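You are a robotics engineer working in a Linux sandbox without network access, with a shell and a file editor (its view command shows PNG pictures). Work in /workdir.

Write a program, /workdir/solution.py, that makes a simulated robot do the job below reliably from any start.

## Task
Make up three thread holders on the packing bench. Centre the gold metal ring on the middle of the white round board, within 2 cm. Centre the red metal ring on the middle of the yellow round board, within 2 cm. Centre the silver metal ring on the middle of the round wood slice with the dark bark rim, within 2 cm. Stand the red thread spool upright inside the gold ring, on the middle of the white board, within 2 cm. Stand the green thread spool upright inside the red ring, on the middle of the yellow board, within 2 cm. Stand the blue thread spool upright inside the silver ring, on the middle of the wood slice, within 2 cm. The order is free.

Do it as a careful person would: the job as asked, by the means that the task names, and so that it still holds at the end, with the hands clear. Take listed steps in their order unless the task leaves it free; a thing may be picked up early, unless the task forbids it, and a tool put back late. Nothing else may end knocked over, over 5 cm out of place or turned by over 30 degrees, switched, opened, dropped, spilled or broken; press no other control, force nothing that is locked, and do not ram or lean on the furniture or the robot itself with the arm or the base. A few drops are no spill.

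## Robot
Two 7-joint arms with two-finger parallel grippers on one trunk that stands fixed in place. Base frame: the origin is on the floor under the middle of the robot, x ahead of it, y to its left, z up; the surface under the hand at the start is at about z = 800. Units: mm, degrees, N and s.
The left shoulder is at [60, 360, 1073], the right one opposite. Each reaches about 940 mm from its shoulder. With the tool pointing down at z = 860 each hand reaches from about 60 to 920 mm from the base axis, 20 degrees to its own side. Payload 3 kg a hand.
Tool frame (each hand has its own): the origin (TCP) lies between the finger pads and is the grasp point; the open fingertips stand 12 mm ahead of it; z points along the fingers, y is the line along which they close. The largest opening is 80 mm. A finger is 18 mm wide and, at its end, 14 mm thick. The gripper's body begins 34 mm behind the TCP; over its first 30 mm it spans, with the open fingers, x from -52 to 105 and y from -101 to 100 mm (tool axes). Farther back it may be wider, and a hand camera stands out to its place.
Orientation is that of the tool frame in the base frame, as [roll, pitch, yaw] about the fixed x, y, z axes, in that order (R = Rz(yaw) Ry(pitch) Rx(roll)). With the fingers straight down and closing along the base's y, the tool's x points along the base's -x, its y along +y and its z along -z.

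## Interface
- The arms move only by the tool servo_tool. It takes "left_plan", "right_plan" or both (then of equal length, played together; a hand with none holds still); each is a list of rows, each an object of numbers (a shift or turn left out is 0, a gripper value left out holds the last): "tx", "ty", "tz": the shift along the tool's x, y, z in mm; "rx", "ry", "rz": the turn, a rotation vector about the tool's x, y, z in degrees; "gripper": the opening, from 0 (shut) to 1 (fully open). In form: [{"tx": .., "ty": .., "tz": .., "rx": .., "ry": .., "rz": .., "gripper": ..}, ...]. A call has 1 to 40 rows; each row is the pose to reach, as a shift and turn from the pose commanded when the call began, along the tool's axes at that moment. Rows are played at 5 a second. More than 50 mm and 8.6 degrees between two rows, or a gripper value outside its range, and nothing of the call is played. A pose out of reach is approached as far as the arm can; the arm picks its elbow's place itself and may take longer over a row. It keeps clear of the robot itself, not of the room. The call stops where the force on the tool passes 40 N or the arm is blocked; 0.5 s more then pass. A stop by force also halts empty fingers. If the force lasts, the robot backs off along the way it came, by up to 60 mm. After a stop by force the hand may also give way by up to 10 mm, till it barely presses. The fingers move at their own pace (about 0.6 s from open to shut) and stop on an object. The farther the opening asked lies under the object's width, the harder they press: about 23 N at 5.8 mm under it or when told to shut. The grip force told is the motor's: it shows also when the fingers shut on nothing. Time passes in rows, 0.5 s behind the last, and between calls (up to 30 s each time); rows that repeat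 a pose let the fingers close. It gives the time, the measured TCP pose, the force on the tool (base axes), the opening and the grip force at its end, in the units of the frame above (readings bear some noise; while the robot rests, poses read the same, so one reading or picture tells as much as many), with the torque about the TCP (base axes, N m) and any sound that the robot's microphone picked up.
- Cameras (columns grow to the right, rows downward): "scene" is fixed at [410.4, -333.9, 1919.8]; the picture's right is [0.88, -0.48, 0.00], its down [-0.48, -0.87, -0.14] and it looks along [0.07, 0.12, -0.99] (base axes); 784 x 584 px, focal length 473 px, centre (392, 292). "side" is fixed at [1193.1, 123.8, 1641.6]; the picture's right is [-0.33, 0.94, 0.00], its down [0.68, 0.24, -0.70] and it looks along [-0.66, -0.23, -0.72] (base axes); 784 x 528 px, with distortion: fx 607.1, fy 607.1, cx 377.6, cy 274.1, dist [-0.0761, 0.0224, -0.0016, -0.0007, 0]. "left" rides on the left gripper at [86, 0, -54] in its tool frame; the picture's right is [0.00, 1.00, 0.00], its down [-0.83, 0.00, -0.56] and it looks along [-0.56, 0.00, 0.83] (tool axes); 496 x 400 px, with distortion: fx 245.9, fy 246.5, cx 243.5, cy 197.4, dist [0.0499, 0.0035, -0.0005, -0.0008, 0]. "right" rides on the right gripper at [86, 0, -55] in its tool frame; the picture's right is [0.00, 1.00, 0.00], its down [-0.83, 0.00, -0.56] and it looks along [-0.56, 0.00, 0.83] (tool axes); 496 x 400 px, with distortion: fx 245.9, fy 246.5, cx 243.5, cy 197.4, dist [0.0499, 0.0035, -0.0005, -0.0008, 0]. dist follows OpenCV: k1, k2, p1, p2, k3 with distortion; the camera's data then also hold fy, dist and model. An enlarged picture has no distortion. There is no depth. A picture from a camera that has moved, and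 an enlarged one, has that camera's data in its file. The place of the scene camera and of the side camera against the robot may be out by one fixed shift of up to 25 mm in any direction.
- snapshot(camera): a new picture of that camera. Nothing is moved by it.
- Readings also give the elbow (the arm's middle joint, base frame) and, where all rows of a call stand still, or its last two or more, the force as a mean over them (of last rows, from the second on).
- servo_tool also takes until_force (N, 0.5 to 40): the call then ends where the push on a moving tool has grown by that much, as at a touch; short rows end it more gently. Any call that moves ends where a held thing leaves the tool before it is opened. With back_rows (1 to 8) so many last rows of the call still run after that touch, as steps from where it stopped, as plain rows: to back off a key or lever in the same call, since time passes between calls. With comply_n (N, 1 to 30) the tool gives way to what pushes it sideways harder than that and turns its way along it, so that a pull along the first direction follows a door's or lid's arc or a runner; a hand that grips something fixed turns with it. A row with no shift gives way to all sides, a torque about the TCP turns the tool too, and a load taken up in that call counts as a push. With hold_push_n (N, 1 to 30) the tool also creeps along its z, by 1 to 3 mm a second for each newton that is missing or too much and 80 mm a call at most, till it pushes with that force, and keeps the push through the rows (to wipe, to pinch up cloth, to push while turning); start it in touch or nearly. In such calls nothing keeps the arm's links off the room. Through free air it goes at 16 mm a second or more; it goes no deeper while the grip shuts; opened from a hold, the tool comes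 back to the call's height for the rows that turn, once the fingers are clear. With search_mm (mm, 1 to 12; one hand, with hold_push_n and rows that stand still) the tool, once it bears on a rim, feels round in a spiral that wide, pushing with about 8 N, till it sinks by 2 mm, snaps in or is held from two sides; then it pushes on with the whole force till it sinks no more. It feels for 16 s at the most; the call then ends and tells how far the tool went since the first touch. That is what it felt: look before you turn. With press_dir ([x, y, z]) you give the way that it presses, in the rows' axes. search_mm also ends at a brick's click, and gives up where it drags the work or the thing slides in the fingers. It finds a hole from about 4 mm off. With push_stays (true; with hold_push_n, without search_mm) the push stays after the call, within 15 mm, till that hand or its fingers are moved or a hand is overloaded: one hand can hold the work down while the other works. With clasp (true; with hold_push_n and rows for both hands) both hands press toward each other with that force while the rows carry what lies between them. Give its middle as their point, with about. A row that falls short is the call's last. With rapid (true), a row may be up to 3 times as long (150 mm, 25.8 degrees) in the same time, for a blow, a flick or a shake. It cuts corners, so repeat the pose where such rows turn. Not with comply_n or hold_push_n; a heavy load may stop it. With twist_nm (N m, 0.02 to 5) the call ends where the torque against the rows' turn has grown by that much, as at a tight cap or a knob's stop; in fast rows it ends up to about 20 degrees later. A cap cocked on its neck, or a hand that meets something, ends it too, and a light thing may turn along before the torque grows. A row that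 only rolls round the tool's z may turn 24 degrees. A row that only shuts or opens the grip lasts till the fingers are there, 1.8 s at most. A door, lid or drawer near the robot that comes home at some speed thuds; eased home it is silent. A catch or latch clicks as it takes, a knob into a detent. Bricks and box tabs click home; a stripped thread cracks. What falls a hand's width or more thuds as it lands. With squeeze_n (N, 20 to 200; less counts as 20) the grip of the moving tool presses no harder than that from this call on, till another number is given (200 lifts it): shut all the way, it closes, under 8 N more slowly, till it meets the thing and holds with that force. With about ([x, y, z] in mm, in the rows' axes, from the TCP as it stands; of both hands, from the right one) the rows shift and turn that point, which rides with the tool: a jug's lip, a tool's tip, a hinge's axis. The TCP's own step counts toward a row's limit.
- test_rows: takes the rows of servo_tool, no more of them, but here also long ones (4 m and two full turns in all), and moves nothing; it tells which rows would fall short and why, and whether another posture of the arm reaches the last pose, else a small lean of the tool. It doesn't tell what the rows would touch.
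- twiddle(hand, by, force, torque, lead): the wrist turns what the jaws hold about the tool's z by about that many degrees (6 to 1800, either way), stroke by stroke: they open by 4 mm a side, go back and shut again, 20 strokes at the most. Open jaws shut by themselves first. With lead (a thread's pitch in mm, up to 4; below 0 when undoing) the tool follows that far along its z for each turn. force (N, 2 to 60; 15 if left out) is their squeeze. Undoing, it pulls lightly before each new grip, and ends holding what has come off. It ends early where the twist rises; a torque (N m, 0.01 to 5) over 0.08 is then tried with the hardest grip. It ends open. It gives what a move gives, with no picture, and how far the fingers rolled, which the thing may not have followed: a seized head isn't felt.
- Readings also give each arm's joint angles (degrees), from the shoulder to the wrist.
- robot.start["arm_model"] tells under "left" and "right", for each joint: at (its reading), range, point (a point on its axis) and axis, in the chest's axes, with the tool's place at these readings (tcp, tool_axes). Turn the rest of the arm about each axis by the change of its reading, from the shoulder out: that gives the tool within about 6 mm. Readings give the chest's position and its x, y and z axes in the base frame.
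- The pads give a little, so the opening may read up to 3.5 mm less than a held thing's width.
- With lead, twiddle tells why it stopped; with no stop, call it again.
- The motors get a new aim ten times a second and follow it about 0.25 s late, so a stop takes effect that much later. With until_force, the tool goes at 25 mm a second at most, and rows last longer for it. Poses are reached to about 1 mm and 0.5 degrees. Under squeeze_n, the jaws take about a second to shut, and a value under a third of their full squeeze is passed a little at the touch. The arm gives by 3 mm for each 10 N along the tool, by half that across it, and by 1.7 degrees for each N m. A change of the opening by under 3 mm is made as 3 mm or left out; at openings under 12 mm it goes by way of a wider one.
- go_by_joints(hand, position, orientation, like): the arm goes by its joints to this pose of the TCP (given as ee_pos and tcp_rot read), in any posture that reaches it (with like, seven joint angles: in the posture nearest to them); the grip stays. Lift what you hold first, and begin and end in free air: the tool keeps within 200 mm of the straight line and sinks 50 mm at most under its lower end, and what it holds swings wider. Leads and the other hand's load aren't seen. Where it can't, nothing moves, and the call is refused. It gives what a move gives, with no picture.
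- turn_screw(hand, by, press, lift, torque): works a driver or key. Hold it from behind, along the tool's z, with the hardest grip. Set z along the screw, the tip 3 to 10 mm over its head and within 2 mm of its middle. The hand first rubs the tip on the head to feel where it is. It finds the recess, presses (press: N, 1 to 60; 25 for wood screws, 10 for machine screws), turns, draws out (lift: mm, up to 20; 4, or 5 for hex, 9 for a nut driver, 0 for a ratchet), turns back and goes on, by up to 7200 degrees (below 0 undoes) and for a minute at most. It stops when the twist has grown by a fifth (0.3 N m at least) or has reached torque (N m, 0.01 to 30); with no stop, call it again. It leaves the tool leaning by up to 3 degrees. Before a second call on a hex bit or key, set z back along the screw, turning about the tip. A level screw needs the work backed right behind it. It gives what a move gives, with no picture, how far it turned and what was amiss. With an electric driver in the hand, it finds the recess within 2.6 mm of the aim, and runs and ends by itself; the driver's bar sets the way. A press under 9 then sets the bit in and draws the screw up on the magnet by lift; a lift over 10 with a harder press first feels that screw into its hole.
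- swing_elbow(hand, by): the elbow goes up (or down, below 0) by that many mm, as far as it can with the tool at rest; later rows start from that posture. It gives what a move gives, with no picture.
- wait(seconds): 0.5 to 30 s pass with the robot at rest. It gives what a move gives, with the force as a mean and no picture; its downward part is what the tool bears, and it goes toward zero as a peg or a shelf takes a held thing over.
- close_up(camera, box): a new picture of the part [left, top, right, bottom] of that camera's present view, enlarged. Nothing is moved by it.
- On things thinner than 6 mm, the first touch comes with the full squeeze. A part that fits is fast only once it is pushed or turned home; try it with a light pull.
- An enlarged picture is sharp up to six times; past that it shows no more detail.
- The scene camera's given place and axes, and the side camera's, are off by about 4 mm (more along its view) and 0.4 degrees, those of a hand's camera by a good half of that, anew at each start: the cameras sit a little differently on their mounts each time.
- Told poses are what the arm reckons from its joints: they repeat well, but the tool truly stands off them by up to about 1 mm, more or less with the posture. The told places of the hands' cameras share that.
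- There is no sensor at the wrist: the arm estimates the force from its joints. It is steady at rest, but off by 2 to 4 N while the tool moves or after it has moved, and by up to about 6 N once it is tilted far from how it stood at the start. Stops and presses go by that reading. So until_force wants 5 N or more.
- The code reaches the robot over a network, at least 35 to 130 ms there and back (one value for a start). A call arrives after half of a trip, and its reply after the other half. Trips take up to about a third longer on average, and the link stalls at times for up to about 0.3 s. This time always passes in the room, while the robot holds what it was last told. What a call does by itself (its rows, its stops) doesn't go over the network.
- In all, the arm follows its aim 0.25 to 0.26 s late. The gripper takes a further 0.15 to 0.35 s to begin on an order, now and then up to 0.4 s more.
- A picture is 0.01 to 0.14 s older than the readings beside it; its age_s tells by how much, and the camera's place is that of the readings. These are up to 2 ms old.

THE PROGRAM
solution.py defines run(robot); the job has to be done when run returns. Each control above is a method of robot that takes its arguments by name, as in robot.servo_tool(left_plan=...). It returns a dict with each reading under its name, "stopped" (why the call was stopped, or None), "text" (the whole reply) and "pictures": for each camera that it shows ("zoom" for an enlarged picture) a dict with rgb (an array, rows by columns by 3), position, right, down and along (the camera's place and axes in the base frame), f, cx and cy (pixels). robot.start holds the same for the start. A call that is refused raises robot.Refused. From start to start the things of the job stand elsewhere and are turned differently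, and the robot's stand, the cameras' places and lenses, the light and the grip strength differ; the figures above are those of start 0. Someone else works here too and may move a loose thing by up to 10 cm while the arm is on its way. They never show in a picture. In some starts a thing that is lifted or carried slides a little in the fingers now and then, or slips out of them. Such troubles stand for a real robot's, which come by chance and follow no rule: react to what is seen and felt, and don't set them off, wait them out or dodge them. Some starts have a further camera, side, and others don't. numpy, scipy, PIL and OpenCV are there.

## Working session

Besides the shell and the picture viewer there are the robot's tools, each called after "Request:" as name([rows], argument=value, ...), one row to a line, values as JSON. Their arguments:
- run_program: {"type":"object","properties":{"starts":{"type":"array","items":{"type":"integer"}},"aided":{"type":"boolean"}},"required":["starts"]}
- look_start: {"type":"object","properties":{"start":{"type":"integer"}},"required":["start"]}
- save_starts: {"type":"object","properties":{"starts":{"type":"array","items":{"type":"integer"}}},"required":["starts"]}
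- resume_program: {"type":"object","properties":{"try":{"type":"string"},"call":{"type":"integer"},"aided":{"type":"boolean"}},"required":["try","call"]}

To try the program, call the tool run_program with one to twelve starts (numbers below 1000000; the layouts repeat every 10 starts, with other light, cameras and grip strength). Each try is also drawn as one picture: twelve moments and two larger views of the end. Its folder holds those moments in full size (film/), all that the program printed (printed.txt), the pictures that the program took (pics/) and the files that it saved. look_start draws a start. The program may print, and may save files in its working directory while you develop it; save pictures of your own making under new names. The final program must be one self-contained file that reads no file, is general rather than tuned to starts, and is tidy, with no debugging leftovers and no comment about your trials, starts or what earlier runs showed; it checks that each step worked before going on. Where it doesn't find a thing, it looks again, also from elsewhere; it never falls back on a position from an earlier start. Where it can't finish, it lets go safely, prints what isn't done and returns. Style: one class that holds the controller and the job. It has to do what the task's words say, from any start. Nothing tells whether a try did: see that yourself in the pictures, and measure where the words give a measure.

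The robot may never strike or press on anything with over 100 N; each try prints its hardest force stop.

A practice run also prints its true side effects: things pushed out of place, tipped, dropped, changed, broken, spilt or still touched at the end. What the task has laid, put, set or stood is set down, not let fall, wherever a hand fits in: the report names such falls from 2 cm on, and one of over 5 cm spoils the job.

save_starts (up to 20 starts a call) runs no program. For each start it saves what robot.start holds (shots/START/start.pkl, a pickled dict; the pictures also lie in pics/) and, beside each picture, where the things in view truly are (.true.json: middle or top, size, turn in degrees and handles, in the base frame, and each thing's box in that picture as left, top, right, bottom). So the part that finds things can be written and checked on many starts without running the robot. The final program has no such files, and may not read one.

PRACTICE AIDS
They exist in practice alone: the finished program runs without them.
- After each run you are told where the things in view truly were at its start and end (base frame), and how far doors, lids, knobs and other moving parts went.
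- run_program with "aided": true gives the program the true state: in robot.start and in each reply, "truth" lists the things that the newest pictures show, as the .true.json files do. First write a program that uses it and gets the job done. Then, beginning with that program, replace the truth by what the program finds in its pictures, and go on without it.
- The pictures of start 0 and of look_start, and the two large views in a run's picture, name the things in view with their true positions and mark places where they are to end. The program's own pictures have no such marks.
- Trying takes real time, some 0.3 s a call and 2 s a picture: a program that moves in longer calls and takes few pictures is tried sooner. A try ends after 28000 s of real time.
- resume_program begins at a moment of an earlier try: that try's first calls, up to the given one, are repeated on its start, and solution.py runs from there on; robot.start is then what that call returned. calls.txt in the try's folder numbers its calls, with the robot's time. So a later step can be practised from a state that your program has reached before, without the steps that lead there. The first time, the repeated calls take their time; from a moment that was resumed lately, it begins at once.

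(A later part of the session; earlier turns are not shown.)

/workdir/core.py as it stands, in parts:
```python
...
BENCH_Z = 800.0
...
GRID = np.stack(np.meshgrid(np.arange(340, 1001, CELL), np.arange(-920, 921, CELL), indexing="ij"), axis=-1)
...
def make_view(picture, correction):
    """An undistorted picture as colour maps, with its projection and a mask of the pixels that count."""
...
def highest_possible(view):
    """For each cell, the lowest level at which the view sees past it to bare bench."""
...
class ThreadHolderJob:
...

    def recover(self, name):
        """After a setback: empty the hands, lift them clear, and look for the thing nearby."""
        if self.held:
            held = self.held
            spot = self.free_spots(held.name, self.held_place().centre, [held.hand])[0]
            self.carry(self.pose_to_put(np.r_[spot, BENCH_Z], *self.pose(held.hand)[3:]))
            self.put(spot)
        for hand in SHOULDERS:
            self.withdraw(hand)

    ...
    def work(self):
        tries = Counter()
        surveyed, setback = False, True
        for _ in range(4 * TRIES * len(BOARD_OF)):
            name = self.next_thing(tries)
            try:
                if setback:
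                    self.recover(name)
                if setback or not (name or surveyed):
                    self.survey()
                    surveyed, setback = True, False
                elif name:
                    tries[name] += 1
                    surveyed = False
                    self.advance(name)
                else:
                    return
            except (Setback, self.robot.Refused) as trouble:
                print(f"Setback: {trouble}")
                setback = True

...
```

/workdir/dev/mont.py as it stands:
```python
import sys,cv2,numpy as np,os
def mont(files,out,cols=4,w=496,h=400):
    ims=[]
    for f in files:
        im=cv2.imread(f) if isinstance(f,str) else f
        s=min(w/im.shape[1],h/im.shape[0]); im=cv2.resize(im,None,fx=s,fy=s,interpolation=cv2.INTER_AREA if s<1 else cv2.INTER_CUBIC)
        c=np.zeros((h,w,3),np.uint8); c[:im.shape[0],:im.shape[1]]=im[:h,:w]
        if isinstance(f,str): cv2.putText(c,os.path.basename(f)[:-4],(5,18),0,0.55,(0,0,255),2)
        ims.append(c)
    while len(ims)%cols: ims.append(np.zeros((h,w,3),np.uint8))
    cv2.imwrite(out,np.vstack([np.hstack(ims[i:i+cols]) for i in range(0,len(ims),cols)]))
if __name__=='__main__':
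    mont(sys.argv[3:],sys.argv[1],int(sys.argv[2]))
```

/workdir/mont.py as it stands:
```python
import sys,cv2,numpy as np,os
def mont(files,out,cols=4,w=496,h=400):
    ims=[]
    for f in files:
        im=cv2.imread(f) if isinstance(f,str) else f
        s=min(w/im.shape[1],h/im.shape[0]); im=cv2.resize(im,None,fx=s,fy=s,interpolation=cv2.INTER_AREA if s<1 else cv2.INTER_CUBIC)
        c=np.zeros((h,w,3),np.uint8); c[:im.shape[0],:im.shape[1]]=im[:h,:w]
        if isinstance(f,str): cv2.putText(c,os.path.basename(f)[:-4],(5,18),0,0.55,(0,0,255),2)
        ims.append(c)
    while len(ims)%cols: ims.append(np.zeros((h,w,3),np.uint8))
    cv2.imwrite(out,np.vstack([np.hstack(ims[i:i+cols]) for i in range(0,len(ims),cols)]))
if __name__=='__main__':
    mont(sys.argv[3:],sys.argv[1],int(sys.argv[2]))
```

```bash
cd /workdir; cat dev/hooks.py; cat dev/t2.py; cat dev/data.py
```

```text
# ---- development wrapper (not part of the final program) ----
import pickle as _pickle, time as _time
class _Spy:
    def __init__(self, robot):
        self._r = robot; self.start = robot.start; self.Refused = robot.Refused; self.job = None
        self.n = 0; self.T = []; self.log = []; self._truth(robot.start, 'start')
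    def _truth(self, rep, what):
        ts = [t for t in rep.get('truth') or [] if t['name'] in ('wire coil', 'thread spool', 'round board', 'wood slice')]
        held = self.job and self.job.held
        fresh = [t for t in ts if not any(o['name'] == t['name'] and np.linalg.norm(np.subtract(o['centre'], t['centre'])) < 2.5 and abs(o['tilt'] - t['tilt']) < 3 for o in self.T)]
        for t in fresh:
            same = [o for o in self.T if o['name'] == t['name'] and not any(u['name'] == o['name'] and np.linalg.norm(np.subtract(o['centre'], u['centre'])) < 2.5 and abs(o['tilt'] - u['tilt']) < 3 for u in ts)]
            o = min(same, key=lambda o: np.linalg.norm(np.subtract(o['centre'], t['centre'])), default=None)
            full = sum(u['name'] == t['name'] for u in self.T) >= {'wire coil': 3, 'thread spool': 4, 'round board': 2, 'wood slice': 1}[t['name']]
            if o is not None and full:
                self.T.remove(o); rel = ''
                if held and held.hand + '_ee_pos' in rep:
                    R = Rotation.from_euler('xyz', rep[held.hand + '_tcp_rot'], degrees=True)
                    rel = R.inv().apply(np.subtract(t['centre'], rep[held.hand + '_ee_pos']))
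                    rel = ' in-hand %s' % rel.round(1) if np.linalg.norm(rel) < 45 else ' FAR'
                print('      TRUE%s %s %s -> %s tilt %s%s' % ('' if held else ' MOVED', t['name'], o['centre'], t['centre'], t['tilt'], rel))
            self.T.append(t)
    def __getattr__(self, k):
        f = getattr(self._r, k)
        def call(**kw):
            rep = f(**kw); self.n += 1
            if k == 'servo_tool':
                hs = [h for h in ('left', 'right') if h + '_plan' in kw]
                print('  #%d t=%.1f' % (self.n, rep['t']), *['%s[%d] %s w%.1f Fz%.1f' % (h[0], len(kw[h + '_plan']), np.round(rep[h + '_ee_pos'], 1), rep[h + '_grip_width'], rep[h + '_ft_force'][2]) for h in hs], (rep['stopped'] or '')[:75], rep.get('sound', ''))
            if k == 'test_rows': print('  #%d test' % self.n, rep['text'][:150])
            if k == 'snapshot':
                j = self.job
                self.log.append(dict(n=self.n, hand=kw['camera'], pic=rep['pictures'][kw['camera']], truth=rep.get('truth'),
                    reading={a: b for a, b in j.reading.items() if a not in ('pictures', 'truth', 'text', 'arm_model')},
                    places={a: tuple(b) for a, b in j.places.items()}, held=j.held and dict(vars(j.held)), err=dict(j.camera_errors)))
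            if k != 'test_rows': self._truth(rep, k)
            return rep
        return call
def _wrap(name, after=None):
    f = getattr(ThreadHolderJob, name)
    def g(self, *a, **k):
        if not after: print(name.upper(), *[np.round(x, 1) if isinstance(x, np.ndarray) else x for x in a if not callable(x)])
        r = f(self, *a, **k)
        if after: print('   ', name, after(self, a, r))
        return r
    setattr(ThreadHolderJob, name, g)
def _pl(p): return '%s s%.2f%s' % (p.centre.round(1), p.score, '' if is_upright(p) else ' axis %s' % p.axis.round(2))
for _n in ('advance', 'recover', 'stand_up', 'move_aside', 'lay_in_the_open'): _wrap(_n)
_wrap('survey', lambda s, a, r: '\n      '.join(['edge %s' % (GRID[0, ::90, 0] - s.from_edge[0, ::90])] + [k + ' ' + _pl(p) for k, p in s.places.items()]))
_wrap('look', lambda s, a, r: '#%d ' % s.robot.n + ', '.join(k + ' ' + _pl(s.places[k]) for k in a[1:]))
_wrap('aim', lambda s, a, r: '#%d ' % s.robot.n + ', '.join(k + ' ' + _pl(s.places[k]) for k in (BOARD_OF[a[0]], RING_OF.get(a[0])) if k))
_wrap('calibrate', lambda s, a, r: s.camera_errors)
_wrap('grasp_pose', lambda s, a, r: r.round(1))
_wrap('plan_stand', lambda s, a, r: r)
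_wrap('measure_held', lambda s, a, r: (s.held.offset.round(1), s.held.axis.round(2)))
def run(robot):
    spy = _Spy(robot); job = ThreadHolderJob(spy); spy.job = job
    t0 = _time.time()
    try:
        HOOK(job) if 'HOOK' in globals() else job.run()
    finally:
        print('cpu %.0f real %.0f' % (_time.process_time(), _time.time() - t0))
        _pickle.dump(dict(log=spy.log, clutter=job.clutter, T=spy.T), open('log.pkl', 'wb'))
import sys; sys.path.insert(0,'/workdir')
from data import *; from core import *
import time, core
from mont import mont
class Fake:
    Refused=KeyError
    def __init__(s,log): s.log=log; s.i=0; s.start=log[0]['now']
    def snapshot(s,camera):
        e=s.log[s.i]; s.i+=1; assert e['hand']==camera; s.job.reading.update(e['now']); return {'pictures':{camera:e['pic']}}
ims=[]
for st in range(20,30):
    r=Fake(pickle.load(open(f'/workdir/runs/007_start{st}/log.pkl','rb'))); j=ThreadHolderJob(r); r.job=j; j.move_both=lambda p:None
    t0=time.time(); j.survey(); T=truth(st)
    print(st,'%.1fs'%(time.time()-t0),GRID[0,::90,0]-j.from_edge[0,::90],' '.join('%.0f/%.2f'%(apart(j.places[k].centre,T[k]),j.places[k].score) if k in j.places else 'NONE' for k in T),[j.grasp_pose(k,j.resting(k,T[BOARD_OF[k]],UP))[3].item() for k in BOARD_OF])
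    ims.append(cv2.applyColorMap(np.clip((j.heights(None)-800)*2.1,0,255).astype(np.uint8),cv2.COLORMAP_TURBO))
mont(ims[:6],'/workdir/view/a.png',2,738,266)
import pickle,glob,json,numpy as np
NAMES=['gold ring','white board','red ring','yellow board','silver ring','wood slice','red spool','green spool','blue spool','yellow spool']
LAY=[
[(626,-199),(594,6),(641,267),(704,153),(548,-622),(594,-317),(708,31),(591,373),(701,-41),(690,390)],
[(676,-191),(695,-70),(646,252),(618,110),(711,-568),(570,-299),(746,121),(574,357),(700,-351),(690,390)],
[(620,-172),(591,-34),(605,381),(678,141),(605,-465),(646,-347),(730,-139),(539,287),(543,-158),(690,390)],
[(640,-246),(625,-100),(585,329),(599,62),(634,-643),(594,-368),(682,232),(720,138),(539,-192),(690,340)],
[(683,-206),(582,-56),(641,472),(591,94),(702,-579),(563,-237),(708,-139),(658,341),(714,-313),(690,390)],
[(534,-122),(625,0),(610,395),(577,191),(627,-612),(636,-490),(726,252),(716,328),(741,-209),(690,440)],
[(719,-132),(618,-8),(573,451),(669,190),(627,-490),(611,-244),(532,156),(664,471),(526,-109),(690,390)],
[(677,-249),(650,-73),(568,355),(576,136),(538,-595),(692,-488),(716,-175),(716,290),(543,-158),(690,390)],
[(604,-245),(573,-74),(524,285),(662,87),(687,-541),(647,-370),(731,182),(731,275),(730,-119),(690,340)],
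[(655,-100),(610,33),(559,493),(588,231),(611,-481),(555,-225),(752,135),(745,369),(738,-181),(690,440)]]
def truth(s): return {n:np.array(p,float) for n,p in zip(NAMES,LAY[s%10])}
def pictures():
    for s in range(20):
        d=pickle.load(open(f'/workdir/shots/{s}/start.pkl','rb'))
        for h in ('left','right'): yield s,f's{h[0]}',h,d['pictures'][h],d
    for s in range(20,30):
        for i,e in enumerate(pickle.load(open(f'/workdir/runs/007_start{s}/log.pkl','rb'))):
            yield s,str(i),e['hand'],e['pic'],e['now']
```

```bash
cd /workdir; sed -n 300,690p core.py
```

```text
    return index[..., 0], index[..., 1]


def footprint(points):
    return paint(np.zeros(GRID.shape[:2], np.uint8), (points[:, :2] - GRID[0, 0])[:, ::-1] / CELL, 1) > 0


def widen(heights, radius):
    cells = 2 * int(round(radius / CELL)) + 1
    return cv2.dilate(heights, cv2.getStructuringElement(cv2.MORPH_ELLIPSE, (cells, cells)))


def highest_possible(view):
    """For each cell, the lowest level at which the view sees past it to bare bench."""
    bare = cv2.medianBlur(view.maps["bare"], 3) * view.seen
    heights = np.full(GRID.shape[:2], LEVELS[-1], np.float32)
    for z in LEVELS[LEVELS < view.position[2] - 30][::-1]:
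        pixels = to_pixels(view, np.dstack([GRID, np.full(GRID.shape[:2], z)])).astype(np.float32)
        heights[cv2.remap(bare, np.clip(pixels, -9, 9999), None, cv2.INTER_LINEAR) > 0.5] = z
    return heights


def overlaps(heights, points, pose):
    """How far each of the tool's points lies under the charted heights at this pose."""
    placed = pose[:3] + rotation_of(pose).apply(points)
    return heights[cell_of(placed)] - placed[:, 2]


def cheapest_route(costs, start, end):
    """The cheapest way between two points over a grid of costs, as a smooth list of points."""
    index = np.arange(costs.size).reshape(costs.shape)
    edges = [(index[:-1], index[1:], 1), (index[:, :-1], index[:, 1:], 1),
             (index[:-1, :-1], index[1:, 1:], 2 ** 0.5), (index[:-1, 1:], index[1:, :-1], 2 ** 0.5)]
    tails, heads = (np.concatenate([edge[k].ravel() for edge in edges]) for k in (0, 1))
    lengths = np.concatenate([np.full(edge[0].size, edge[2]) for edge in edges])
    weights = lengths * (costs.flat[tails] + costs.flat[heads])
    graph = sparse.csr_matrix((weights, (tails, heads)), shape=(costs.size, costs.size))
    onward = dijkstra(graph, directed=False, indices=index[cell_of(end)], return_predecessors=True)[1]
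    cells = [index[cell_of(start)]]
    while onward[cells[-1]] >= 0:
        cells.append(onward[cells[-1]])
    route = np.vstack([[start[:2]] * 3, GRID.reshape(-1, 2)[cells][1:-1], [end[:2]] * 3])
    return ndimage.uniform_filter1d(route, 5, axis=0, mode="nearest")


class ThreadHolderJob:
    """The controller of both arms, what it knows of the bench, and the job."""

    def __init__(self, robot):
        self.robot = robot
        self.reading = dict(robot.start)
        self.places = {}
        self.feet = {}
        self.camera_errors = {}
        self.clutter = np.full(GRID.shape[:2], LEVELS[-1], np.float32)
        self.from_edge = np.zeros(GRID.shape[:2])
        self.held = None

    # Moving

    def measured(self, hand):
        return (np.array(self.reading[f"{hand}_ee_pos"]),
                Rotation.from_euler("xyz", self.reading[f"{hand}_tcp_rot"], degrees=True))

    def pose(self, hand):
        position, rotation = self.measured(hand)
        x_axis, y_axis, z_axis = rotation.as_matrix().T
        return np.r_[position, yaw_of([y_axis[1], -y_axis[0]]), np.degrees(np.arctan2(x_axis[2], -z_axis[2]))]

    def opening(self, hand):
        return self.reading[f"{hand}_grip_width"]

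    def rows(self, hand, path, opening=None):
        position, rotation = self.measured(hand)
        rows = []
        for pose in path:
            turn = (rotation.inv() * rotation_of(pose)).as_rotvec(degrees=True)
            values = np.r_[rotation.inv().apply(pose[:3] - position), turn]
            rows.append(dict(zip(("tx", "ty", "tz", "rx", "ry", "rz"), map(float, values))))
            if opening is not None:
                rows[-1]["gripper"] = min(opening / 80, 1.0)
        return rows

    def play(self, paths, opening=None, **options):
        """Play equally long paths of one or both hands. True if something stopped them."""
        for first in range(0, max(map(len, paths.values())), 40):
            plans = {f"{hand}_plan": self.rows(hand, path[first:first + 40], opening)
                     for hand, path in paths.items()}
            self.reading.update(self.robot.servo_tool(**plans, **options))
            self.check_grip()
            if self.reading["stopped"]:
                return True
        return False

    def follow(self, paths, opening=None):
        """Play paths through free air and check that the hands arrive."""
        if self.play(paths, opening):
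            raise Setback(self.reading["stopped"])
        for hand, path in paths.items():
            if np.linalg.norm(self.pose(hand)[:3] - path[-1][:3]) > 8:
                raise Setback(f"the {hand} hand fell short of its aim")

    def move(self, hand, pose, step=45.0, opening=None):
        self.follow({hand: line(self.pose(hand), pose, step)}, opening)

    def move_both(self, poses):
        for hand in poses:
            self.rise(hand)
        rows = max(len(line(self.pose(hand), pose, 45)) for hand, pose in poses.items())
        self.follow({hand: line(self.pose(hand), pose, 45, rows) for hand, pose in poses.items()}, 80)

    def rise(self, hand):
        pose = self.pose(hand)
        if pose[2] < TRAVEL_Z - 5:
            self.move(hand, at_height(pose, TRAVEL_Z), 25)

    def travel(self, hand, pose, opening=None):
        """Take an empty hand to a pose high over the bench, with the other hand out of its way."""
        other = "right" if hand == "left" else "left"
        if apart(self.pose(other), PARKED[other]) > 20:
            self.rise(other)
            self.move(other, PARKED[other])
        if apart(self.pose(hand), pose) > 10 or np.abs(self.pose(hand) - pose)[3:].max() > 5:
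            self.rise(hand)
        self.move(hand, pose, opening=opening)

    def lower(self, hand, pose, step):
        """Go to a pose by feel. True if the hand met something: it stops twice at the same spot."""
        stop = None
        for _ in range(4):
            if not self.play({hand: line(self.pose(hand), pose, step)}, until_force=TOUCH_N):
                return False
            here = self.pose(hand)
            if here[2] < pose[2] + 1 or (stop is not None and stop[2] - here[2] < 1.5):
                break
            stop, step = here, min(step, 1.5)
        return True

    def set_opening(self, hand, opening):
        self.play({hand: [self.pose(hand)] * 3}, opening)

    def can_reach(self, hand, path):
        reply = self.robot.test_rows(**{f"{hand}_plan": self.rows(hand, path)})
        return "fall short" not in reply["text"]

    def check_grip(self):
        """Notice a thing that has left the fingers, and note where it went down."""
        held = self.held
        if held and (self.opening(held.hand) < held.width - 6 or "left the tool" in str(self.reading["stopped"])):
            place = self.held_place()
            self.held = None
            self.places[held.name] = place
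            self.feet[held.name] = place.centre - place.axis * THINGS[held.name].height / 2
            raise Setback(f"the {held.name} slipped out of the fingers")

    # Seeing

    def photograph(self, hand):
        """A view from a hand's camera, with the fingers masked out."""
        picture = self.robot.snapshot(camera=hand)["pictures"][hand]
        position, rotation = self.measured(hand)
        view = make_view(picture, -rotation.apply(self.camera_errors.get(hand, np.zeros(3))))
        fingers = np.zeros(view.seen.shape, np.uint8)
        for side in (1, -1):
            for part in finger_points(self.opening(hand), side):
                paint(fingers, to_pixels(view, position + rotation.apply(part)), 1)
        view.seen[cv2.dilate(fingers, np.ones((9, 9), np.uint8)) > 0] = 0
        return view

    def support(self, name, point):
        """The height of what a thing with its centre over this point rests on."""
        shape = THINGS[name]
        tops = [BENCH_Z + THINGS[board].height for board, place in self.places.items()
                if THINGS[board].kind == "board" and apart(place.centre, point) < THINGS[board].radius]
        return BENCH_Z if shape.kind == "board" else max(tops, default=BENCH_Z)

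    def resting(self, name, point, axis):
        return np.r_[point[:2], self.support(name, point) + rest_height(THINGS[name], axis)]

    def refine(self, name, view, guess, reach=10):
        """The best fit in one view near a guess, resting on the bench or on a board."""
        shape = THINGS[name]
        found = match(view, shape, self.resting(name, guess.centre, guess.axis), guess.axis, reach)
        if found is None or found.score < 0.2:
            return found
        z = self.resting(name, found.centre, found.axis)[2]
        found = match(view, shape, to_level(view, to_pixels(view, found.centre), z), found.axis, 4)
        for turn in () if is_upright(guess) else (12, 6, 3, 1.5):
            if found:
                axes = Rotation.from_euler("z", [[-turn], [turn]], degrees=True).apply(found.axis)
                found = best_of([found] + [match(view, shape, found.centre, axis, 4) for axis in axes])
        return found

    def weigh(self, name, views, guess):
        """A guess as all views together bear it out; a look-alike of another height fails in some."""
        fits = [fit for fit in (self.refine(name, view, guess) for view in views) if fit]
        if not fits:
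            return None
        scores = np.array([fit.score for fit in fits])
        centre = np.average([fit.centre for fit in fits], axis=0, weights=scores ** 4 + 1e-9)
        return Place(centre, best_of(fits).axis, scores.mean() * (1 if len(fits) >= min(2, len(views)) else 0.85))

    def scan(self, name, view, axes):
        """The few likeliest places of a thing anywhere within reach in one view."""
        shape = THINGS[name]
        present = cv2.blur(view.maps[shape.colour] * view.seen, (61, 61))
        z = BENCH_Z + rest_height(shape, axes[0])
        fits = []
        for row, column in np.argwhere(present[20::40, 20::40] > 0.01) * 40 + 20:
            centre = to_level(view, (column, row), z)
            if self.from_edge[cell_of(centre)] > -20 and self.stretch(centre) < REACH + 40:
                fits.append(best_of(match(view, shape, centre, axis, 24, 0.4) for axis in axes))
        chosen = []
        for fit in sorted(filter(None, fits), key=lambda fit: -fit.score):
            if fit.score > 0.25 and len(chosen) < 3 and all(apart(fit.centre, c.centre) > 25 for c in chosen):
                chosen.append(self.refine(name, view, fit) or fit)
        return chosen

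    def find(self, name, views, within=np.inf):
        """Where the views show a thing: at its last place, else level anywhere, else tipped."""
        shape, last = THINGS[name], self.places.get(name)
        found = last and self.weigh(name, views, last)
        for axes in ([UP],) if shape.kind == "board" else ([UP], tipped_axes(shape)):
            if found and found.score > SURE:
                break
            guesses = [guess for view in views for guess in self.scan(name, view, axes)
                       if last is None or apart(guess.centre, last.centre) < within]
            found = best_of([found] + [self.weigh(name, views, guess) for guess in guesses])
        if found and found.score > LIKELY and self.stretch(found.centre) < REACH + 40:
            return found
        return None

    def note(self, name, place):
        """Keep a thing's place. A tipped spool's axis is made to point away from where its foot last was."""
        if THINGS[name].kind == "spool":
            if is_upright(place):
                self.feet[name] = place.centre
            elif (place.centre - self.feet.get(name, place.centre))[:2] @ place.axis[:2] < 0:
                place = place._replace(axis=-place.axis)
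        self.places[name] = place

    def chart(self, views):
        """Lower the chart of other things wherever the views show bare bench or a known thing."""
        for view in views:
            self.clutter = np.minimum(self.clutter, highest_possible(view))
        self.clutter[self.from_edge < 10] = BENCH_Z
        for name, place in self.places.items():
            self.clutter[footprint(outline(name, place, 8))] = BENCH_Z

    def survey(self):
        """Look the whole bench over, from further stations if a thing of the job does not show."""
        needed = set(BOARD_OF) | set(BOARD_OF.values())
        views = []
        for x, yaw, stations in SURVEYS:
            for left_y, right_y in stations:
                self.move_both({"left": np.array([x, left_y, SURVEY_Z, yaw, 0]),
                                "right": np.array([x, right_y, SURVEY_Z, -yaw, 0])})
                views += [self.photograph("left"), self.photograph("right")]
            self.clutter = np.min([highest_possible(view) for view in views], axis=0)
            bare = ndimage.binary_opening(self.clutter == BENCH_Z, np.ones((7, 15)))
            edge = ndimage.median_filter(GRID[bare.argmax(axis=0), 0, 0], 151, mode="reflect")
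            self.from_edge = GRID[..., 0] - edge
            for name in THINGS:
                found = self.find(name, views)
                if found:
                    self.note(name, found)
                else:
                    self.places.pop(name, None)
            self.chart([])
            if needed <= set(self.places):
                return

    def look(self, hand, *wanted):
        """Take a picture, bring the places of the things in it up to date, and insist on the wanted ones."""
        view = self.photograph(hand)
        missing = []
        for name, last in list(self.places.items()):
            found = self.refine(name, view, last)
            if (name in wanted or found) and not (found and found.score > SURE):
                found = self.find(name, [view], within=200)
            if found:
                self.note(name, found)
            elif name in wanted:
                missing.append(name)
        self.chart([view])
        if missing:
            raise Setback(f"the {missing[0]} is not where it was")

    def calibrate(self, hand, name):
        """Learn how far the hand's camera is off its told place, from two looks a quarter turn apart."""
        centre = self.places[name].centre
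        yaws, sightings = (-45, 45), []
        for yaw in yaws:
            self.travel(hand, np.r_[centre[:2], TRAVEL_Z, yaw, 0])
            self.look(hand, name)
            sightings.append(self.places[name].centre[:2])
        first, second = (rotation_of([0, 0, 0, yaw, 0]).as_matrix()[:2, :2] for yaw in yaws)
        error = np.linalg.solve(first - second, sightings[0] - sightings[1])
        if np.linalg.norm(error) > 11:
            raise Setback(f"the {name} moved between two looks")
        self.camera_errors[hand] = np.r_[error, 0]

    def held_place(self):
        position, rotation = self.measured(self.held.hand)
        return Place(position + rotation.apply(self.held.offset), rotation.apply(self.held.axis), 1.0)

    def measure_held(self, view):
        """Measure how the held thing has slid and swung between the pads, and mask it out of the view."""
        held, shape = self.held, THINGS[self.held.name]
        position, rotation = self.measured(held.hand)
        place, closing = self.held_place(), rotation.apply([0, 1, 0])
        found = match(view, shape, place.centre, place.axis, 24)
        for drop, swing in ((6, 16), (3, 8), (1.5, 4)) if found else ():
            options = [found]
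            for rise in (-drop, 0, drop):
                centre = to_level(view, to_pixels(view, found.centre), found.centre[2] + rise)
                for angle in (-swing, 0, swing):
                    axis = Rotation.from_rotvec(closing * angle, degrees=True).apply(found.axis)
                    options.append(match(view, shape, centre, axis, 10))
            found = best_of(options)
        if found and found.score > LIKELY:
            held.offset = rotation.inv().apply(found.centre - position)
            held.axis = rotation.inv().apply(found.axis)
        paint(view.seen, to_pixels(view, outline(held.name, self.held_place(), 2)), 0)

    # Planning

    def stretch(self, *points):
        """How far the best placed arm has to reach for all of these points."""
        return min(max(apart(point, shoulder) for point in points) for shoulder in SHOULDERS.values())

    def hand_for(self, *points):
        return min(SHOULDERS, key=lambda hand: max(apart(point, SHOULDERS[hand]) for point in points))

    def heights(self, without, clutter=True):
        """The chart with all known things but one on it."""
        heights = self.clutter.copy() if clutter else np.full_like(self.clutter, BENCH_Z)
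        for name, place in self.places.items():
            if name != without:
                points = outline(name, place)
                heights = np.where(footprint(points), np.maximum(heights, points[:, 2].max()), heights)
        return heights.astype(np.float32)

    def crowding(self, name, opening, pose_sets):
        """For each set of poses, a cost for how near the hand comes to other things."""
        heights, points = self.heights(name), hand_points(opening)
        charts = [(widen(heights, margin), weight) for margin, weight in ((5, 1.0), (15, 0.1))]
        return np.array([sum(weight * np.clip(overlaps(chart, points, pose) + 1, 0, 25).sum()
                             for chart, weight in charts for pose in poses) for poses in pose_sets])

    def grasp_pose(self, name, destination):
        """The pose for an upright hand to take a thing, with the most room here and where it goes."""
        shape, place = THINGS[name], self.places[name]
        if shape.kind == "spool" and not is_upright(place):
            return np.r_[place.centre + 2 * UP, (yaw_of(place.axis) + 90) % 180 - 90, 0]
        above = GRIP_ABOVE_CENTRE[shape.kind] * UP
        yaws = np.arange(-90, 91, 10)
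        sets = [[np.r_[point + above, yaw, 0] for point in (place.centre, destination)] for yaw in yaws]
        return sets[np.argmin(self.crowding(name, OPENING[shape.kind], sets) + 0.1 * np.abs(yaws))][0]

    def free_spots(self, name, near, hands):
        """Points on the bare bench that the hands reach, the roomy and near ones first."""
        room = CELL * ndimage.distance_transform_edt((self.heights(name) < BENCH_Z + 3) & (self.from_edge > 10))
        usable = room > THINGS[name].radius + 15
        for hand in hands:
            usable &= apart(GRID, SHOULDERS[hand]) < REACH - 15
        usable[1::2], usable[:, 1::2] = False, False
        if not usable.any():
            raise Setback(f"there is no free spot for the {name}")
        cost = apart(GRID, near) - 4 * np.minimum(room, THINGS[name].radius + 45)
        return GRID[usable][np.argsort(cost[usable])]

    def goal(self, name):
        """Where a thing's centre belongs: on its board's middle, and for a spool also mid in its ring."""
        centre = self.places[BOARD_OF[name]].centre
        if name in RING_OF:
            centre = 0.25 * centre + 0.75 * self.places[RING_OF[name]].centre
        return self.resting(name, centre, UP)

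    def in_place(self, name):
        involved = [name, BOARD_OF[name]] + ([RING_OF[name]] if name in RING_OF else [])
        if not all(thing in self.places for thing in involved):
            return False
        place = self.places[name]
        return is_upright(place) and all(apart(place.centre, self.places[thing].centre) < TOLERANCE
                                         for thing in involved)

    def things_at(self, points, *ignored):
        """The rings and spools of the job that stand within the outline of these points."""
        area = footprint(points)
        return [name for name in BOARD_OF if name in self.places and name not in ignored
```

```bash
cd /workdir; cat > dev/t3.py <<'EOF'
import sys; sys.path.insert(0,'/workdir')
from data import *; from core import *
from mont import mont
ims=[]
for st in range(20,30):
    log=pickle.load(open(f'/workdir/runs/007_start{st}/log.pkl','rb'))[:6]
    views=[make_view(e['pic'],np.zeros(3)) for e in log]
    cl=np.min([highest_possible(v) for v in views],axis=0)
    bare=ndimage.binary_opening(cl==BENCH_Z,np.ones((7,15)))
    e=GRID[bare.argmax(axis=0),0,0]
    print(st,e[::15].astype(int))
    if st in(20,28): ims+= [cv2.applyColorMap(np.clip((cl-800)*2.1,0,255).astype(np.uint8),cv2.COLORMAP_TURBO)]+[e['pic']['rgb'][...,::-1].copy() for e in log[:2]]
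mont(ims,'/workdir/view/a.png',3,496,400)
EOF
python3 dev/t3.py
```

```text
20 [605 505 505 505 585 505 505 505 505 505 505 505 505 505 435 500 435 435
 505 440 505 505 505 555 685]
21 [610 505 505 505 505 500 500 500 500 500 505 500 505 505 500 500 440 500
 500 505 505 505 505 555 690]
22 [605 505 505 505 505 505 505 505 505 505 665 505 655 505 505 505 440 505
 505 505 505 510 505 560 690]
23 [605 505 505 505 505 505 505 505 505 505 505 505 505 505 440 505 505 505
 445 445 505 505 505 565 700]
24 [610 500 500 500 500 500 500 500 500 500 500 500 500 500 440 510 440 510
 510 440 510 510 510 565 700]
25 [605 500 500 500 500 500 500 500 500 500 500 570 500 440 440 635 500 500
 500 440 500 500 500 565 695]
26 [605 505 505 510 505 505 505 505 505 505 505 505 505 505 440 505 440 505
 505 505 505 505 505 555 690]
27 [605 505 505 505 575 505 505 505 505 505 560 505 505 505 445 505 440 610
 505 445 505 505 505 560 695]
28 [605 505 505 505 505 505 505 505 505 505 455 445 450 450 440 500 440 505
 440 505 505 505 505 560 695]
29 [600 500 500 500 500 500 500 500 500 500 500 500 500 500 500 645 440 440
 505 440 510 510 510 565 695]
```

View /workdir/view/a.png

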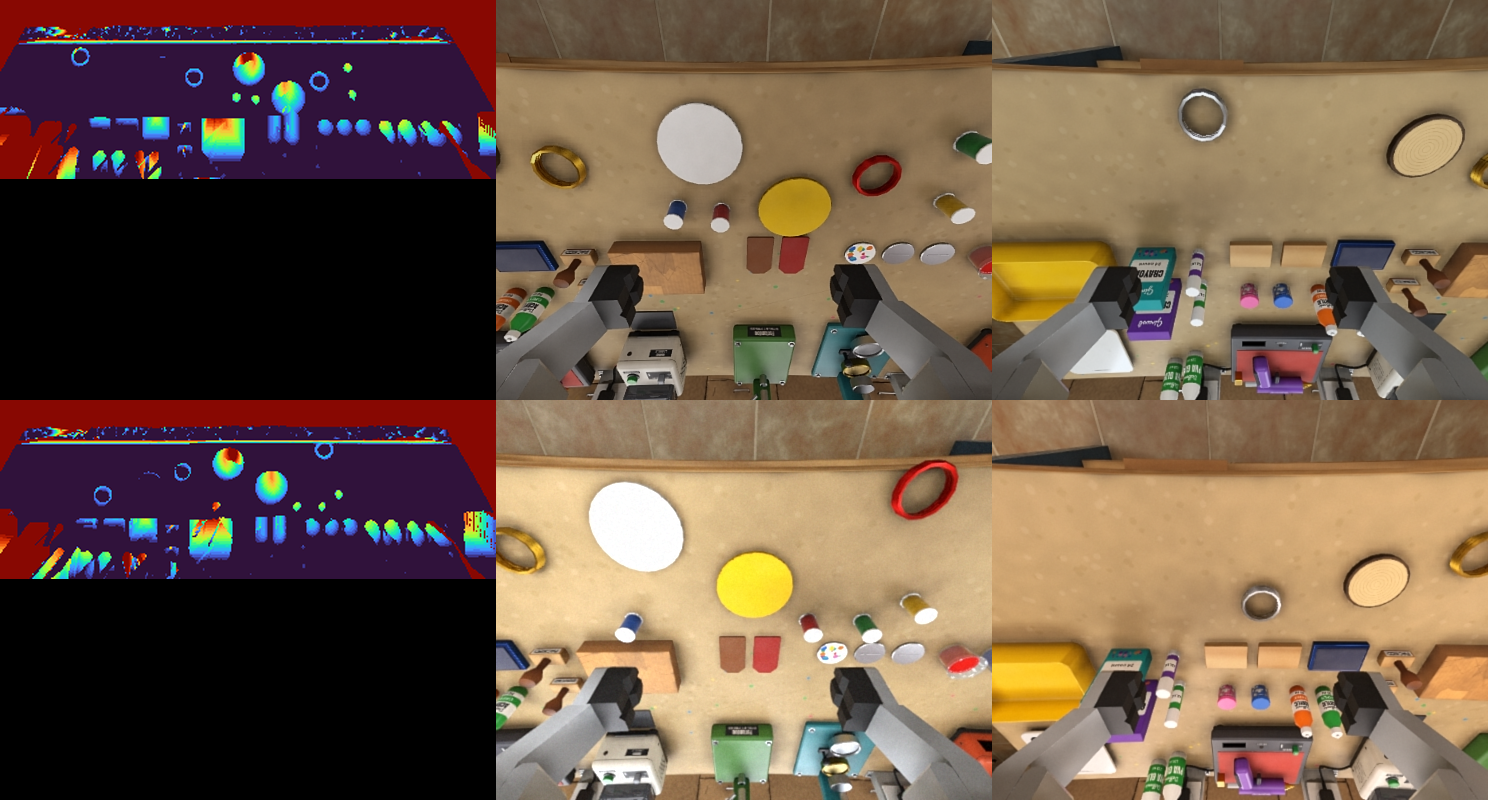

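```bash
cd /workdir; python3 - <<'EOF'
s=open('core.py').read()
s=s.replace('''            bare = ndimage.binary_opening(self.clutter == BENCH_Z, np.ones((7, 15)))
            edge = ndimage.median_filter(GRID[bare.argmax(axis=0), 0, 0], 151, mode="reflect")
            self.from_edge = GRID[..., 0] - edge
''','''            self.from_edge = GRID[..., 0] - near_edge(self.clutter)
''')
s=s.replace('''def overlaps(heights, points, pose):''','''def near_edge(heights):
    """The x at which the bench begins: the near side of the largest bare area."""
    areas = ndimage.label(ndimage.binary_opening(heights == BENCH_Z, np.ones((7, 15))))[0]
    bench = areas == np.bincount(areas.ravel(), areas.ravel() > 0).argmax()
    return np.median(GRID[bench.argmax(axis=0), 0, 0][bench.any(axis=0)])


def overlaps(heights, points, pose):''')
s=s.replace("def recover(self, name):\n        \"\"\"After a setback: empty the hands, lift them clear, and look for the thing nearby.\"\"\"","def recover(self):\n        \"\"\"After a setback: empty the hands and lift them clear.\"\"\"")
s=s.replace("self.recover(name)","self.recover()")
open('core.py','w').write(s)
EOF
python3 dev/t2.py; cat core.py dev/hooks.py > solution.py
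```

```text
20 5.7s [585. 585. 585. 585. 585.] 3/0.70 3/0.92 4/0.77 3/0.91 1/0.73 2/0.77 3/0.76 3/0.81 3/0.78 3/0.73 [0.0, 0.0, 0.0, 0.0, 0.0, 0.0]
21 6.8s [500. 500. 500. 500. 500.] 3/0.71 4/0.86 5/0.77 5/0.87 3/0.79 4/0.81 4/0.75 5/0.79 4/0.77 5/0.71 [20.0, 0.0, 0.0, 0.0, 0.0, 0.0]Traceback (most recent call last):
  File "/workdir/dev/t2.py", line 13, in <module>
    t0=time.time(); j.survey(); T=truth(st)
                    ~~~~~~~~^^
  File "/workdir/core.py", line 564, in survey
    views += [self.photograph("left"), self.photograph("right")]
                                       ~~~~~~~~~~~~~~~^^^^^^^^^
  File "/workdir/core.py", line 466, in photograph
    picture = self.robot.snapshot(camera=hand)["pictures"][hand]
              ~~~~~~~~~~~~~~~~~~~^^^^^^^^^^^^^
  File "/workdir/dev/t2.py", line 9, in snapshot
    e=s.log[s.i]; s.i+=1; assert e['hand']==camera; s.job.reading.update(e['now']); return {'pictures':{camera:e['pic']}}
                                 ^^^^^^^^^^^^^^^^^
AssertionError
```

Request:
run_program(starts=[1], aided=true)

```text
start 1: the program ran to its end; ended at 282 s after 147 calls; force stops 0; side effects: none; picture: runs/009_start1/film.png
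truly, at the start (base frame, mm): wire coil middle [676.0, -191.0, 808.0], turned 0.0 degrees; round board middle [695.0, -70.0, 804.0], turned -5.0 degrees; wire coil middle [646.0, 252.0, 808.0], turned -57.0 degrees; round board middle [618.0, 110.0, 804.0], turned -31.0 degrees; wire coil middle [711.0, -568.0, 808.0], turned -68.0 degrees; wood slice middle [570.0, -299.0, 806.0], turned -18.0 degrees; thread spool middle [746.0, 121.0, 821.0], turned 126.0 degrees; thread spool middle [574.0, 357.0, 821.0], turned 19.0 degrees; thread spool middle [700.0, -351.0, 821.0], turned -72.0 degrees; rubber stamp middle [810.0, -235.0, 835.0], turned -90.0 degrees; ink pad middle [810.0, -340.0, 807.0], turned 90.0 degrees; thread spool middle [690.0, 390.0, 821.0], turned 90.0 degrees; leather tag middle [820.0, 165.0, 802.0], turned -90.0 degrees; leather tag middle [820.0, 100.0, 802.0], turned -90.0 degrees; wooden plaque middle [810.0, -450.0, 806.0], turned -90.0 degrees; rubber stamp middle [895.0, -235.0, 835.0], turned -90.0 degrees
truly, at the end (base frame, mm): wire coil middle [694.0, -71.0, 816.0], turned 0.0 degrees; round board middle [695.0, -70.0, 804.0], turned -5.0 degrees; wire coil middle [615.0, 110.0, 816.0], turned -57.0 degrees; round board middle [618.0, 110.0, 804.0], turned -31.0 degrees; wire coil middle [568.0, -299.0, 820.0], turned -68.0 degrees; wood slice middle [570.0, -299.0, 806.0], turned -18.0 degrees; thread spool middle [694.0, -71.0, 829.0], turned 126.0 degrees; thread spool middle [615.0, 110.0, 829.0], turned 19.0 degrees; thread spool middle [568.0, -299.0, 833.0], turned -72.0 degrees; thread spool middle [690.0, 390.0, 821.0], turned 90.0 degrees; paint pot middle [810.0, 510.0, 818.0], turned 90.0 degrees; glue stick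 middle [810.0, -650.0, 844.0], turned -90.0 degrees
.4 -351.4  832.2] w28.1 Fz0.3  
  #109 t=171.2 r[13] [ 570.2 -298.4  874.1] w28.1 Fz-0.9  
      TRUE thread spool [700.0, -351.0, 821.0] -> [569.0, -298.0, 863.0] tilt 0 in-hand [ 1.2  0.4 11.1]
    measure_held (array([-0.7, -0.5, 12.7]), array([-0.07,  0.  , -1.  ]))
    aim #110 wood slice [ 571.8 -299.3  806. ] s0.63, silver ring [ 569.4 -299.1  820. ] s0.81
  #111 t=172.7 r[1] [ 569.3 -298.6  874.3] w28.1 Fz-1.0  
  #112 t=176.3 r[14] [ 569.5 -298.7  844.3] w28.1 Fz1.4 stopped in row 14 (right hand): the force on the tool changed by as much as 
      TRUE thread spool [569.0, -298.0, 863.0] -> [568.0, -299.0, 833.0] tilt 0 in-hand [ 1.5 -0.3 11.3]
  #113 t=177.3 r[2] [ 569.6 -298.7  844.2] w28.1 Fz5.7  
  #114 t=179.0 r[3] [ 568.8 -298.7  841.2] w52.2 Fz0.4  
  #115 t=180.4 r[4] [ 568.1 -298.8  925. ] w52.2 Fz-1.0  
    look #116 blue spool [ 570.3 -299.1  833. ] s0.89, wood slice [ 571.8 -299.3  806. ] s0.68
  #117 t=184.5 l[11] [ 540.2   59.8 1079.8] w79.9 Fz-0.6 r[11] [ 539.4 -579.2 1081.2] w79.9 Fz1.4  
  #120 t=186.7 l[6] [ 539.3  269.8 1079.3] w79.9 Fz-0.2 r[6] [ 541.  -340.6 1080. ] w79.9 Fz0.3  
  #123 t=188.9 l[6] [ 540.   480.3 1081.1] w79.9 Fz-0.6 r[6] [ 539.7  -99.6 1079.6] w79.9 Fz-1.1  
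  #126 t=202.2 l[4] [ 640.1  600.8 1080.8] w79.9 Fz0.3 r[4] [6.4010e+02 4.0000e-01 1.0815e+03] w79.9 Fz0.1  
  #129 t=204.1 l[5] [ 638.7  379.8 1078. ] w79.9 Fz-1.6 r[5] [ 640.2 -220.7 1079.2] w79.9 Fz-1.1  
  #132 t=206.3 l[6] [ 640.5  160.5 1080.9] w79.9 Fz-1.5 r[6] [ 641.2 -459.5 1081.2] w79.9 Fz1.3  
  #135 t=209.4 l[6] [ 639.1  -19.3 1080.3] w79.9 Fz-0.5 r[6] [ 638.9 -698.9 1081.3] w79.9 Fz0.2  
  #138 t=242.5 l[7] [ 620.9   97.6 1079.9] w79.9 Fz-0.2 r[7] [ 620.2 -561.  1079.3] w79.9 Fz0.2  
  #141 t=245.4 l[6] [ 618.6  319.9 1079.8] w79.9 Fz-1.1 r[6] [ 619.6 -321.6 1079.9] w79.9 Fz-0.5  
  #144 t=247.7 l[6] [ 619.3  541.7 1081. ] w79.9 Fz-0.5 r[6] [ 618.4  -78.3 1080.5] w79.9 Fz-0.5  
    survey edge [440. 440. 440. 440. 440.]
      white board [696.8 -72.  804. ] s0.88
      yellow board [618.9 108.6 804. ] s0.89
      wood slice [ 570.7 -300.3  806. ] s0.71
      yellow spool [691.5 388.8 821. ] s0.62
      silver ring [ 569.  -300.5  820. ] s0.61
      red spool [696.2 -73.3 829. ] s0.64
      green spool [616.5 108.7 829. ] s0.72
      blue spool [ 569.3 -300.4  833. ] s0.83
  #147 t=281.6 l[11] [ 450.3  519.5 1079. ] w79.9 Fz-0.8 r[11] [ 451.5 -519.3 1079.1] w79.9 Fz-0.5  
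Not done: gold ring, red ring, red spool, green spool
cpu 136 real 475
```

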